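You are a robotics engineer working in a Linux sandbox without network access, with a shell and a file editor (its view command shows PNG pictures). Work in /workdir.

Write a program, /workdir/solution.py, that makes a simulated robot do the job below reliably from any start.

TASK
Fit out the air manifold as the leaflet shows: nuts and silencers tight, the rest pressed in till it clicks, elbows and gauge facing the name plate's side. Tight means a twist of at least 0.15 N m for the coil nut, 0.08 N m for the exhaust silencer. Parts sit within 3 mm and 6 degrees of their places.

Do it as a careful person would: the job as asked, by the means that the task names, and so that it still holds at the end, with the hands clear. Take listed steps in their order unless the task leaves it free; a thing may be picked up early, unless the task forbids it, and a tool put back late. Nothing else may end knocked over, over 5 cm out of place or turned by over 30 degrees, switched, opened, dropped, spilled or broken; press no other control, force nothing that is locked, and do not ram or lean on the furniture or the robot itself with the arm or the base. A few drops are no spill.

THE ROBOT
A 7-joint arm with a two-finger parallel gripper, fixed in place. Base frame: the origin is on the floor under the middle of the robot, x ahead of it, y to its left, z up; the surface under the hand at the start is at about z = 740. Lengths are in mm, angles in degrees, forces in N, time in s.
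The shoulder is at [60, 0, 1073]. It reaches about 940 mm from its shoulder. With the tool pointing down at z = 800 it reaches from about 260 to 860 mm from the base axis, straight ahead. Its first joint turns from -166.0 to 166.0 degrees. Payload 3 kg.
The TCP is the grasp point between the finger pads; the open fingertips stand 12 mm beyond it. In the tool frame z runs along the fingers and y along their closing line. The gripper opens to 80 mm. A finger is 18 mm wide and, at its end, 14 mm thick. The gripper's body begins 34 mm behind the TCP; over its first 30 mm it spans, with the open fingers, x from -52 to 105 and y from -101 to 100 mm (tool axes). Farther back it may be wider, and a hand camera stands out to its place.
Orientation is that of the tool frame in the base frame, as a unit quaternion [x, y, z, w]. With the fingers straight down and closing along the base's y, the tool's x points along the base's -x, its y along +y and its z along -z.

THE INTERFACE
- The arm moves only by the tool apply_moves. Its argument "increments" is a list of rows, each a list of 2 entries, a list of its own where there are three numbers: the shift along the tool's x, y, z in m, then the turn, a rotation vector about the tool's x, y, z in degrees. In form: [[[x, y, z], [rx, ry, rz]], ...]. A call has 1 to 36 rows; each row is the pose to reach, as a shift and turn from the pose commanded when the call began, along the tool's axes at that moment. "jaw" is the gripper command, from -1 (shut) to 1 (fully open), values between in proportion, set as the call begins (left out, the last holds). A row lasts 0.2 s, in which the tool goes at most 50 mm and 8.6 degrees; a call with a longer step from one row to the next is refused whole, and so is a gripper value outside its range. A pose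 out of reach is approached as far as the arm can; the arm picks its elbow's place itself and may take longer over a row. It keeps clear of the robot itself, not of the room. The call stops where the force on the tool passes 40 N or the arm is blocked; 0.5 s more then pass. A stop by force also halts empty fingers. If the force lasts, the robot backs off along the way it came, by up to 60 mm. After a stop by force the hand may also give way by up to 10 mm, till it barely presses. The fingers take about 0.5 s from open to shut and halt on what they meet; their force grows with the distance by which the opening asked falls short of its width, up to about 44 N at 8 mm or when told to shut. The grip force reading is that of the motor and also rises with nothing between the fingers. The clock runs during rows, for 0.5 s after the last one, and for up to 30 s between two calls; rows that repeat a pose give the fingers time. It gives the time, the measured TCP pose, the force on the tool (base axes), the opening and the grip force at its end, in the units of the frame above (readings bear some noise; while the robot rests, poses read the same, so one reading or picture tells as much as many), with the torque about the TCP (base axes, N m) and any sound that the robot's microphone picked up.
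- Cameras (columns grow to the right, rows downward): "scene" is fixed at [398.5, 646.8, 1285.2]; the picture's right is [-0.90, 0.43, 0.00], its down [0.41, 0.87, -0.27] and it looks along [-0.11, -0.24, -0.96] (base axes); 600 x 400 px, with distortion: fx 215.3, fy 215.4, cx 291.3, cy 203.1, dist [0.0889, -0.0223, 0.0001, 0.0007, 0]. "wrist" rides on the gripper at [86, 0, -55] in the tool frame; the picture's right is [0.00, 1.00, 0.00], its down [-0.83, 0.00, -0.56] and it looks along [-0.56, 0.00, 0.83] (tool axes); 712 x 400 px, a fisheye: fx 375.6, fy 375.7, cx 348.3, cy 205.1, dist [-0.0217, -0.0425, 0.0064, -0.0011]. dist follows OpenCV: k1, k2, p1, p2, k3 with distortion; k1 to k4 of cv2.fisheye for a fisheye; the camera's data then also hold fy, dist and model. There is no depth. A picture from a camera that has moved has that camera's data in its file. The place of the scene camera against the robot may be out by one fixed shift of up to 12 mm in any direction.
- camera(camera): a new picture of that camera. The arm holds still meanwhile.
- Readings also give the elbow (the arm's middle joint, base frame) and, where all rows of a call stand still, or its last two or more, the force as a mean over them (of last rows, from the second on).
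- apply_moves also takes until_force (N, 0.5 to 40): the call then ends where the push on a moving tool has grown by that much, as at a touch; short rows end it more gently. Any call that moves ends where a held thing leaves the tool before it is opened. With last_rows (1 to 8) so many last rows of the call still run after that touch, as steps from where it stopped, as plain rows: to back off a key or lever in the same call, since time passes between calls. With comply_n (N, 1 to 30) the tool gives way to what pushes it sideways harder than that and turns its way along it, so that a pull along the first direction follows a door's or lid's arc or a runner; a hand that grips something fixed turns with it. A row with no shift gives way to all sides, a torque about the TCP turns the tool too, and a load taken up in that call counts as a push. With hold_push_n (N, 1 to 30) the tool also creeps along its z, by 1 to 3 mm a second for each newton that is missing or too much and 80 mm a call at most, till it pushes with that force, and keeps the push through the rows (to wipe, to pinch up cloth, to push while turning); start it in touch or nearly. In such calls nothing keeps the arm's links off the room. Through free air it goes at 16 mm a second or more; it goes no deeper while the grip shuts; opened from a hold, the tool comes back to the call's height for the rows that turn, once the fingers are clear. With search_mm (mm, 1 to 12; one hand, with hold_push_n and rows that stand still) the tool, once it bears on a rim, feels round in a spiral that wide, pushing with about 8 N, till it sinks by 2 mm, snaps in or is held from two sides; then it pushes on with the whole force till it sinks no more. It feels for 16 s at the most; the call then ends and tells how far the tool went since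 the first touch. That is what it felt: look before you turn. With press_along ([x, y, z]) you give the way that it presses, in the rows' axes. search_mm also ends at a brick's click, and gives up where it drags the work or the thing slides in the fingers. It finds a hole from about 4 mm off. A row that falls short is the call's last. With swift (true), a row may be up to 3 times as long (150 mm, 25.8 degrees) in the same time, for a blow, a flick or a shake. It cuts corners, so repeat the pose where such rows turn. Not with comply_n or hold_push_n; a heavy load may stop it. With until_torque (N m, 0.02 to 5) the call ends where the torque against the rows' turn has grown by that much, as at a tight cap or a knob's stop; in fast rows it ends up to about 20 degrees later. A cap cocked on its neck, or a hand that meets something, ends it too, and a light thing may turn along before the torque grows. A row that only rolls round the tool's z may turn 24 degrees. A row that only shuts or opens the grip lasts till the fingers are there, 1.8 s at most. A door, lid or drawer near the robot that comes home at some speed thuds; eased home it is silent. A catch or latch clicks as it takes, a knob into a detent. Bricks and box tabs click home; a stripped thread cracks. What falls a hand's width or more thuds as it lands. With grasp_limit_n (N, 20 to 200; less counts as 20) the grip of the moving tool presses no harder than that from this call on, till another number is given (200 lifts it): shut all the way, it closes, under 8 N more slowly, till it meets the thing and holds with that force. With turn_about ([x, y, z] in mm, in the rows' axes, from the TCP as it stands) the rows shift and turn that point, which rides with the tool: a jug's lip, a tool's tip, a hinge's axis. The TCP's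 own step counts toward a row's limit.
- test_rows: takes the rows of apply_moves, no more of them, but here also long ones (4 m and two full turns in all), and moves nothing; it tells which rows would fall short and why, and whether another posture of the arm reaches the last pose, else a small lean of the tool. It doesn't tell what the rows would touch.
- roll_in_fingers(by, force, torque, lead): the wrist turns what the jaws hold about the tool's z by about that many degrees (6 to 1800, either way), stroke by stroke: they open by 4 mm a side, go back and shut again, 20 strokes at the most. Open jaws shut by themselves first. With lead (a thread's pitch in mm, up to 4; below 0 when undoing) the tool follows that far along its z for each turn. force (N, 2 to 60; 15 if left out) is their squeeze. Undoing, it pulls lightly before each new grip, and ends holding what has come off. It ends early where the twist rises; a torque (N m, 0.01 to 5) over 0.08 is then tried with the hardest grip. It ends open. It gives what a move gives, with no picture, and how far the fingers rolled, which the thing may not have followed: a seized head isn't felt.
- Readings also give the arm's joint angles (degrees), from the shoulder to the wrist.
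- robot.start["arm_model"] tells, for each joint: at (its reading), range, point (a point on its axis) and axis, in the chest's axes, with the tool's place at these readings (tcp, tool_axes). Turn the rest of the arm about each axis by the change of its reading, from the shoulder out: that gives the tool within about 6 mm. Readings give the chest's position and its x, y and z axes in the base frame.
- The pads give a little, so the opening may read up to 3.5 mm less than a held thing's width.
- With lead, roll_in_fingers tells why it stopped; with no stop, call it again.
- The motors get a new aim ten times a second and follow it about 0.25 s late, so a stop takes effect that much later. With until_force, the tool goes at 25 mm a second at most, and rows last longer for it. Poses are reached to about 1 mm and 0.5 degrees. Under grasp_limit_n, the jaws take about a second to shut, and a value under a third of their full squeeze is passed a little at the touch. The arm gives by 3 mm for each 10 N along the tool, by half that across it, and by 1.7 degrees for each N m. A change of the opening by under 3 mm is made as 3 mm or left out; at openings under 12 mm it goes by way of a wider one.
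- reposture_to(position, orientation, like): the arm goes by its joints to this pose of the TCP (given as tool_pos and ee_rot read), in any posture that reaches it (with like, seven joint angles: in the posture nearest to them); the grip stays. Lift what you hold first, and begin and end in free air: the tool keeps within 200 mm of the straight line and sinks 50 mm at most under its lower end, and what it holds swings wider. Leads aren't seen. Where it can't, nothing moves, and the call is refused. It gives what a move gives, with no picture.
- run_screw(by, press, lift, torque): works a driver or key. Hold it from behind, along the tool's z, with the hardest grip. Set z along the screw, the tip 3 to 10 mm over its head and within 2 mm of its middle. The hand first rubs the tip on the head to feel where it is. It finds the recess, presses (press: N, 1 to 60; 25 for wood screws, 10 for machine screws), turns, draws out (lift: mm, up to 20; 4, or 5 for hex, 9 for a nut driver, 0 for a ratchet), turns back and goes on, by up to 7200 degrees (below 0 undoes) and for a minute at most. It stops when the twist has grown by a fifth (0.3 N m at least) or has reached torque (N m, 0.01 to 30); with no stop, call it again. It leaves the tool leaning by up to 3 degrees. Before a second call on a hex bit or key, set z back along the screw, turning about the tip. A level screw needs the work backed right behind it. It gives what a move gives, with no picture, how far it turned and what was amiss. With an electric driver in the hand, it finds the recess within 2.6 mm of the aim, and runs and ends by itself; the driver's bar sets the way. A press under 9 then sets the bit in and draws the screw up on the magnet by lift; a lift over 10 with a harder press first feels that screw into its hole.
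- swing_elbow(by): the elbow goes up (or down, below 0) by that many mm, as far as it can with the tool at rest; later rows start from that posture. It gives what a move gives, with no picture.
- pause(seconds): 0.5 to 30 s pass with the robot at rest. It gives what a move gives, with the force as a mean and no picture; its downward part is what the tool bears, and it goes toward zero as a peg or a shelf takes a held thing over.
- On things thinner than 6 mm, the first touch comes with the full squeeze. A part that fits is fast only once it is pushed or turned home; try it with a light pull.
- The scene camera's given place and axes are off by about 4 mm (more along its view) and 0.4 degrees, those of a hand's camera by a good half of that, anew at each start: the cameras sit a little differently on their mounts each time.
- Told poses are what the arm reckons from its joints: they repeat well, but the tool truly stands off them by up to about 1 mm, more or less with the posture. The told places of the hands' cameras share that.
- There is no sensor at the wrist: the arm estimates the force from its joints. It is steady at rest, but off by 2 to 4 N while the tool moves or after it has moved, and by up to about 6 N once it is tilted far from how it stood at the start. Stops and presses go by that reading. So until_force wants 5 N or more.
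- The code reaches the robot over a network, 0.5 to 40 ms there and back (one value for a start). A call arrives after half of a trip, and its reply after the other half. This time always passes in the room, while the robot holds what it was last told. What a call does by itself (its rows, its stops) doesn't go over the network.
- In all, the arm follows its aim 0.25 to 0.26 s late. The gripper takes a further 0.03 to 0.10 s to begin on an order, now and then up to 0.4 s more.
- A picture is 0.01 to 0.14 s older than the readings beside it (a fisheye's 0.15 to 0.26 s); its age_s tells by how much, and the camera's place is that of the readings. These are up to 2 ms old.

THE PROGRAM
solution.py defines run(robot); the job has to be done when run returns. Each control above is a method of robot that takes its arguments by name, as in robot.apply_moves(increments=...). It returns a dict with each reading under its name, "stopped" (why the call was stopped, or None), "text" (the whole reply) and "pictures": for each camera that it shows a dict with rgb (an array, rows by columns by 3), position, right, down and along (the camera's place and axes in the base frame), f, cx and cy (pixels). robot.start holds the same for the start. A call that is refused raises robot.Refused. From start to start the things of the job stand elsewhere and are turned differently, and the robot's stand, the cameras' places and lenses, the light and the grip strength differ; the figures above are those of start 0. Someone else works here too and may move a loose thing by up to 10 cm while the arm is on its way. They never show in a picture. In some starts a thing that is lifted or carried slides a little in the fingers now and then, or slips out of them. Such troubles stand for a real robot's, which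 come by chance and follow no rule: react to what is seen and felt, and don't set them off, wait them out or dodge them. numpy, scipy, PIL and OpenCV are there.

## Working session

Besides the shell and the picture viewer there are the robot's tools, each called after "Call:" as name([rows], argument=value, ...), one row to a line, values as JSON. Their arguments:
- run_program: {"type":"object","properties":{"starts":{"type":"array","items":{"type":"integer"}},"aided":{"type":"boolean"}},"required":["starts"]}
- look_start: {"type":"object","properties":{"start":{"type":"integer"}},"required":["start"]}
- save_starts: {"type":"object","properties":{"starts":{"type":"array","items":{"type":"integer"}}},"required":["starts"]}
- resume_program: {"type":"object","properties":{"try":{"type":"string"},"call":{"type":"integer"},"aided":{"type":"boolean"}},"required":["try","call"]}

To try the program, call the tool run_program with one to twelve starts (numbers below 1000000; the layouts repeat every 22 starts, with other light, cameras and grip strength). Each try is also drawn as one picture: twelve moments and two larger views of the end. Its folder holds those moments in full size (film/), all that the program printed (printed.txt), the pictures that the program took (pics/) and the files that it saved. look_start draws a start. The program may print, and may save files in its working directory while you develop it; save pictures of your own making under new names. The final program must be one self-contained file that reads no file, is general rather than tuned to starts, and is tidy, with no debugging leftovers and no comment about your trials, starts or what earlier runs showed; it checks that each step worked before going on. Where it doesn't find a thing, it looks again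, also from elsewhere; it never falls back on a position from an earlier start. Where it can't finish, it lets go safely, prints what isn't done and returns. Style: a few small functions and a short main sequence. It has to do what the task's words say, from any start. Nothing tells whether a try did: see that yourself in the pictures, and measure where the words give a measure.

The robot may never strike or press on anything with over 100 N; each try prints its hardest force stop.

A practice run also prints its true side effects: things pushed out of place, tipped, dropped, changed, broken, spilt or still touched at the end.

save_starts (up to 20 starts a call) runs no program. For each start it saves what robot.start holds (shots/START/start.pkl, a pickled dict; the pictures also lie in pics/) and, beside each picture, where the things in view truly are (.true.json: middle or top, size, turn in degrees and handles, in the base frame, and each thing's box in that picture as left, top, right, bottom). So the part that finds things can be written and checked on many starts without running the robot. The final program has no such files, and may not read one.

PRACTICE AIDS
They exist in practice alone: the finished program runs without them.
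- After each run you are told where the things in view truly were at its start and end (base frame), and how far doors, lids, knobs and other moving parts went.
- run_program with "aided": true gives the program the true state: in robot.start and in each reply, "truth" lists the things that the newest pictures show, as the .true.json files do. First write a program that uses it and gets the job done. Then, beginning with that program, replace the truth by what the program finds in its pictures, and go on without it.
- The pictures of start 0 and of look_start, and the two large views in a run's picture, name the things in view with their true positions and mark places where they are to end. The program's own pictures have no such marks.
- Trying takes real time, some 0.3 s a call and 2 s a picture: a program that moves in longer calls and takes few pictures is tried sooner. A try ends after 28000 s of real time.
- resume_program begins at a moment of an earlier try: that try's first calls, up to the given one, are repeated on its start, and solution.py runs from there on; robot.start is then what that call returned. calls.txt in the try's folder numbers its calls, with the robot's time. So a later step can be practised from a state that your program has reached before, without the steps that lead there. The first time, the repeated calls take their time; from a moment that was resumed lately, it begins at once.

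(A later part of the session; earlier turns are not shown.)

```bash
cd /workdir/dev && cat debug.py x_roll.py lib.py t_show.py lg.sh t_plan.py all_plan.sh; ls /workdir /workdir/dev; ls /workdir/tries 2>/dev/null | tail -30
```

```text
# ======== development logging ========
import pickle as _pk, time as _time
np.set_printoptions(precision=1,suppress=True,linewidth=220)
_S={'n':0,'t':0,'bench':None,'calls':0}
_note=Arm.note
def _log_note(self,reply,aim=None):
    r=_note(self,reply,aim); _S['t']=reply.get('t',0); _S['calls']+=1
    extra=[l for l in reply.get('text','').split('\n') if l.split(':')[0] not in ('t','tool_pos','ee_rot','force','ft_torque','finger_gap','finger_force','joint angles','elbow','chest position','chest axes','mean force')]
    if _S['calls']>1: _LOG.write('%d t%.1f %s %s F%s gap %.1f q7 %.0f %s\n'%(_S['calls']-1,_S['t'],_sys._getframe(1).f_code.co_name+'<'+_sys._getframe(2).f_code.co_name+'<'+_sys._getframe(3).f_code.co_name,reply['tool_pos'],reply['force'],reply['finger_gap'],reply['joint angles'][6],' | '.join(extra)[:300])); _LOG.flush()
    return r
import sys as _sys
_LOG=open('log.txt','w')
Arm.note=_log_note
_print=print
def print(*a,**k):
    _print(*a,**k); _LOG.write('## '+' '.join(map(str,a))+'\n'); _LOG.flush()
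def log(*a): _LOG.write('## '+' '.join(map(str,a))+'\n'); _LOG.flush()
def _dump(b):
    d=lambda ts:[(t.name,t.pose,t.blur) for t in ts]
    return dict(scenery=d(b.scenery.values()),fitted=d(b.fitted),loose=d(b.loose),held=d([b.held] if b.held else []),fix=b.fix,tint=b.tint,gap=b.arm.gap,tool=b.arm.tool,joints=b.arm.joints,spots=b.spots,doubt=b.doubt)
def _picture(self):
    self.note(self.robot.pause(seconds=0.5), self.aim)
    o=self.robot.camera(camera='wrist'); _S['calls']+=1; n=_S['calls']-1
    who=_sys._getframe(2).f_code.co_name
    _pk.dump(dict(who=who,truth=o.get('truth'),state=_dump(_S['bench']),cam={k:v for k,v in o['pictures']['wrist'].items() if k!='rgb'}),open('v%04d.pkl'%n,'wb'))
    log('picture',n,who)
    return o['pictures']['wrist']
Arm.picture=_picture
_init=Bench.__init__
def _binit(self,arm): _init(self,arm); _S['bench']=self
Bench.__init__=_binit
_survey=Bench.survey
def _bsurvey(self,*a):
    _survey(self,*a); print('survey',_S['t'],'cpu',round(_time.process_time()),'fix',twist_between(np.eye(4),self.fix),'parts',len(self.loose),{k:sum(p.name==k for p in self.loose) for k in COUNTS if sum(p.name==k for p in self.loose)!=COUNTS[k]})
    _pk.dump(_dump(self),open('survey.pkl','wb'))
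Bench.survey=_bsurvey
_take=take
def take(bench,move):
    T=move.source@move.grasp; G=move.goal@move.grasp; lean=lambda T:round(np.degrees(np.arcsin(-T[2,0])))
    log('MOVE',move.part.name,move.part.centre(),'->',move.host.name,move.goal[:3,3],'w',move.width,'lean',lean(T),lean(G),'cost %.1f'%move.cost,'cpu',round(_time.process_time()))
    return _take(bench,move)
_fit=fit
def fit(views,thing,others,*a,**k):
    r=_fit(views,thing,others,*a,**k); who=_sys._getframe(1).f_code.co_name
    if who in('take','sight','seat_part','calibrate','find_table','fit_fixture','<listcomp>'):
        tw=twist_between(thing.pose,r[0]); R=views[0].tool[:3,:3]; log('  fit',who,thing.name,'tool axes',R.T@tw[:3],R.T@tw[3:],'agree %.2f'%r[1])
    return r


_presence=presence
def presence(view,thing,others):
    r=_presence(view,thing,others); who=_sys._getframe(1).f_code.co_name
    if who not in('take_stock','find_parts'): log('  presence',who,thing.name,np.round(r,2).tolist())
    return r
def screw_tight(arm, seat, twist):
    for by in (60,60,100,100,150,150,240,360,360,500):
        reply = arm.note(arm.robot.roll_in_fingers(by=by, lead=1.0, torque=twist))
        if "rose to the torque" in reply["text"]:
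            return True
    return False
STEPS=STEPS[:1]+STEPS[2:3]+STEPS[5:6]+STEPS[8:9]+STEPS[11:12]
is_doomed=lambda *a:False
import sys,time,glob as _g
for f in sorted(_g.glob('/workdir/dev/src/*.py')): exec(compile(open(f).read(),f,'exec'))
from data import *
np.set_printoptions(precision=1,suppress=True,linewidth=200)
def overlay(v,things,others=(),k=1,gamma=.7,color=(0,255,0)):
    im=cv2.resize((255*(v.rgb/255)**gamma).astype(np.uint8),None,fx=k,fy=k,interpolation=cv2.INTER_CUBIC)
    for t in things:
        P,_=outline(v,t,[o for o in others if o is not t])
        for p in (v.project(P)+.5)*k-.5: cv2.circle(im,(int(round(p[0])),int(round(p[1]))),0,color,-1)
    return im
def crop(v,t,others=(),size=200,half=None):
    P,_=outline(v,t,[o for o in others if o is not t]); px=v.project(P); cs=v.project(t.corners()); c=(cs.max(0)+cs.min(0))/2; h=half or (cs.max(0)-cs.min(0)).max()/2+10; s=size/2/h
    im=cv2.warpAffine((255*(v.rgb/255)**.65).astype(np.uint8),np.array([[s,0,size/2-s*c[0]],[0,s,size/2-s*c[1]]]),(size,size),flags=cv2.INTER_CUBIC)
    for p in (px-c)*s+size/2: cv2.circle(im,(int(round(p[0])),int(round(p[1]))),0,(0,255,0),-1)
    return im
def load_scene(run):
    tint,fix,poses=pickle.load(open(f'/tmp/scene_{run}.pkl','rb'))
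    return [View(p,0,fix,tint) for p in pics(run)[1:]],[Thing(n,SCENERY[n],T) for n,T in poses.items()]
KIND={'solenoid coil':'coil','coil nut':'nut','coil plug':'plug','elbow fitting':'elbow','blanking cap':'cap'}
def truth(s):
    d={}
    for c in ('scene','wrist'):
        for t in json.load(open(f'../shots/{s%22}/pics/000_{c}.true.json'))['things']: d[tuple(t['centre'])]=t
    return list(d.values())
def rundir(r): return _g.glob(f'../runs/{r}*')[0] if '_' not in str(r) else f'../runs/{r}'
def things_of(rows): return [Thing(n,SHAPES.get(n) or SCENERY["leaflet's room" if n=='leaflet' else n],T,b) for n,T,b in rows]
def load_view(run,n,fix=None):
    d=pickle.load(open(f'{rundir(run)}/v{n:04d}.pkl','rb')); st=d['state']
    p=dict(d['cam']); p['rgb']=cv2.imread(sorted(_g.glob(f'{rundir(run)}/pics/*_wrist.png'),key=lambda f:int(f.split('/')[-1].split('_')[0]))[-len(numbers(run)):][numbers(run).index(n)])[:,:,::-1].copy()
    if fix is not None: st['fix'],st['tint']=fix
    return View(p,st['gap'],st['fix'],st['tint']),d
def numbers(run,who=None):
    L=[l.split() for l in open(f'{rundir(run)}/log.txt') if l.startswith('## picture')]
    return [int(l[2]) for l in L if who is None or l[3] in who]
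def label(im,text,at=(3,14)): cv2.putText(im,text,tuple(int(a) for a in at),0,.45,(255,0,255)); return im
from lib import *
def show(run,ns,k=1,cols=2,after=True):
    ims=[]; N=numbers(run)
    for n in ns:
        v,d=load_view(run,n); st=d['state']
        th=things_of(st['fitted'])+things_of(st['loose'])+[t.at(v.tool@t.pose) for t in things_of(st['held'])]
        ims.append(label(overlay(v,th,things_of(st['scenery'])+th,k),f"{n} {d['who']}"))
    sheet(ims,cols,'/tmp/a.png')
if __name__=='__main__': show(sys.argv[1],list(map(int,sys.argv[2:])))
# sh lg.sh RUN FROM TO : the log between two call numbers, without the idle calls
awk -v a=$2 -v b=$3 '/^[0-9]/{n=$1} n>=a && n<=b' /workdir/runs/$1*/log.txt | grep -v "_picture<" | grep -v "fit <listcomp>" | sed 's/: the force on the tool changed.*/ FORCE/; s/tool axes //; s/joints allow a turn[^]]*]//; s/the twist at the wrist //' | cut -c1-${4:-190}
from lib import *
def scene(l):
    run={12:'015_start56'}.get(l, f'015_start{44+l}' if l<11 else f'014_start{22+l}')
    st=pickle.load(open(f'../runs/{run}/'+('survey.pkl' if l in(8,) else 'final.pkl'),'rb'))
    b=Bench(None); b.scenery={t.name:t for t in things_of(st['scenery'])}; L=things_of(st['loose'])
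    for k,n in COUNTS.items(): b.loose+=sorted([p for p in L if p.name==k],key=lambda p:p.blur)[:n]
    for p in b.loose: p.blur=min(p.blur,250)
    b.search=lambda *a:None
    return b,st
lean=lambda T:round(np.degrees(np.arcsin(-T[2,0])))
def simulate(l,verbose=False):
    b,st=scene(l); out=[]; t0=time.process_time(); tool,q=st['tool'],st['joints']; worst=0; n=0
    for kind,seat in STEPS:
        seat=b.scenery['block'].pose@seat; txt=kind[:3]+':'
        for k in range(8):
            t1=time.process_time()
            try: m=next_move(b,kind,seat,0)
            except Trouble as e: txt+='FAIL'; break
            worst=max(worst,time.process_time()-t1); n+=1
            if m.part.name!=kind: txt+='<'+m.part.name+'>'
            S,G=m.source@m.grasp,m.goal@m.grasp
            txt+=f'{m.host.name[0]}({m.cost:.0f})' if m.cost>9 or verbose else m.host.name[0]
            if verbose: print(kind,m.part.centre(),m.host.name,m.goal[:3,3],lean(S),lean(G),m.width,round(m.cost,1))
            try:
                room=b.room(); A=links(room.open_above(raised(S,35),0,posture(S),m.width+40,None))[1]
                w=room.way(tool,q,A,m.width+40,None); txt+='*'*(len(w)>2)
                b.loose.remove(m.part); load=m.part.at(inv(m.grasp)).corners()
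                w=b.room().way(S,posture(S),raised(G,20),m.width,load); txt+='*'*(len(w)>2)
            except Trouble as e:
                txt+='[noway]'
                if m.part in b.loose: b.loose.remove(m.part)
            tool,q=G,posture(G)
            if m.host.name=='block': b.fitted.append(m.part.at(m.goal)); break
            g=m.goal if m.host.name!='table' else raised(m.goal,740-m.part.at(m.goal).corners()[:,2].min())
            b.loose.append(replace(m.part,pose=g,blur=0 if m.host.name!='table' else 200))
        out.append(txt)
    print(l,' '.join(out),f'moves {n} cpu {time.process_time()-t0:.0f} worst {worst:.0f}',flush=True)
if __name__=='__main__':
    for l in sys.argv[1:]: simulate(int(l),len(sys.argv)==2)
export OMP_NUM_THREADS=1 OPENBLAS_NUM_THREADS=1
python t_plan.py 21 13 16 0 > /tmp/p1.txt 2>&1 &
python t_plan.py 11 15 7 6 > /tmp/p2.txt 2>&1
wait; cat /tmp/p1.txt /tmp/p2.txt
/workdir:
dev
pics
runs
shots
solution.py
start0

/workdir/dev:
all_plan.sh
cam.py
chk.py
data.py
debug.py
e1.py
e2.py
e3.py
exp_lib.py
h.py
kin.py
lg.sh
lib.py
lib0.py
m1.py
m2.py
mk.sh
mke.sh
old
pr.sh
src
t1.py
t_col.py
t_dims.py
t_dims2.py
t_ik.py
t_label.py
t_lay.py
t_leaf.py
t_map.py
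t_parts.py
t_plan.py
t_rack.py
t_scene.py
t_show.py
t_slab.py
t_stat.py
t_top.py
x_roll.py
x_survey.py
```

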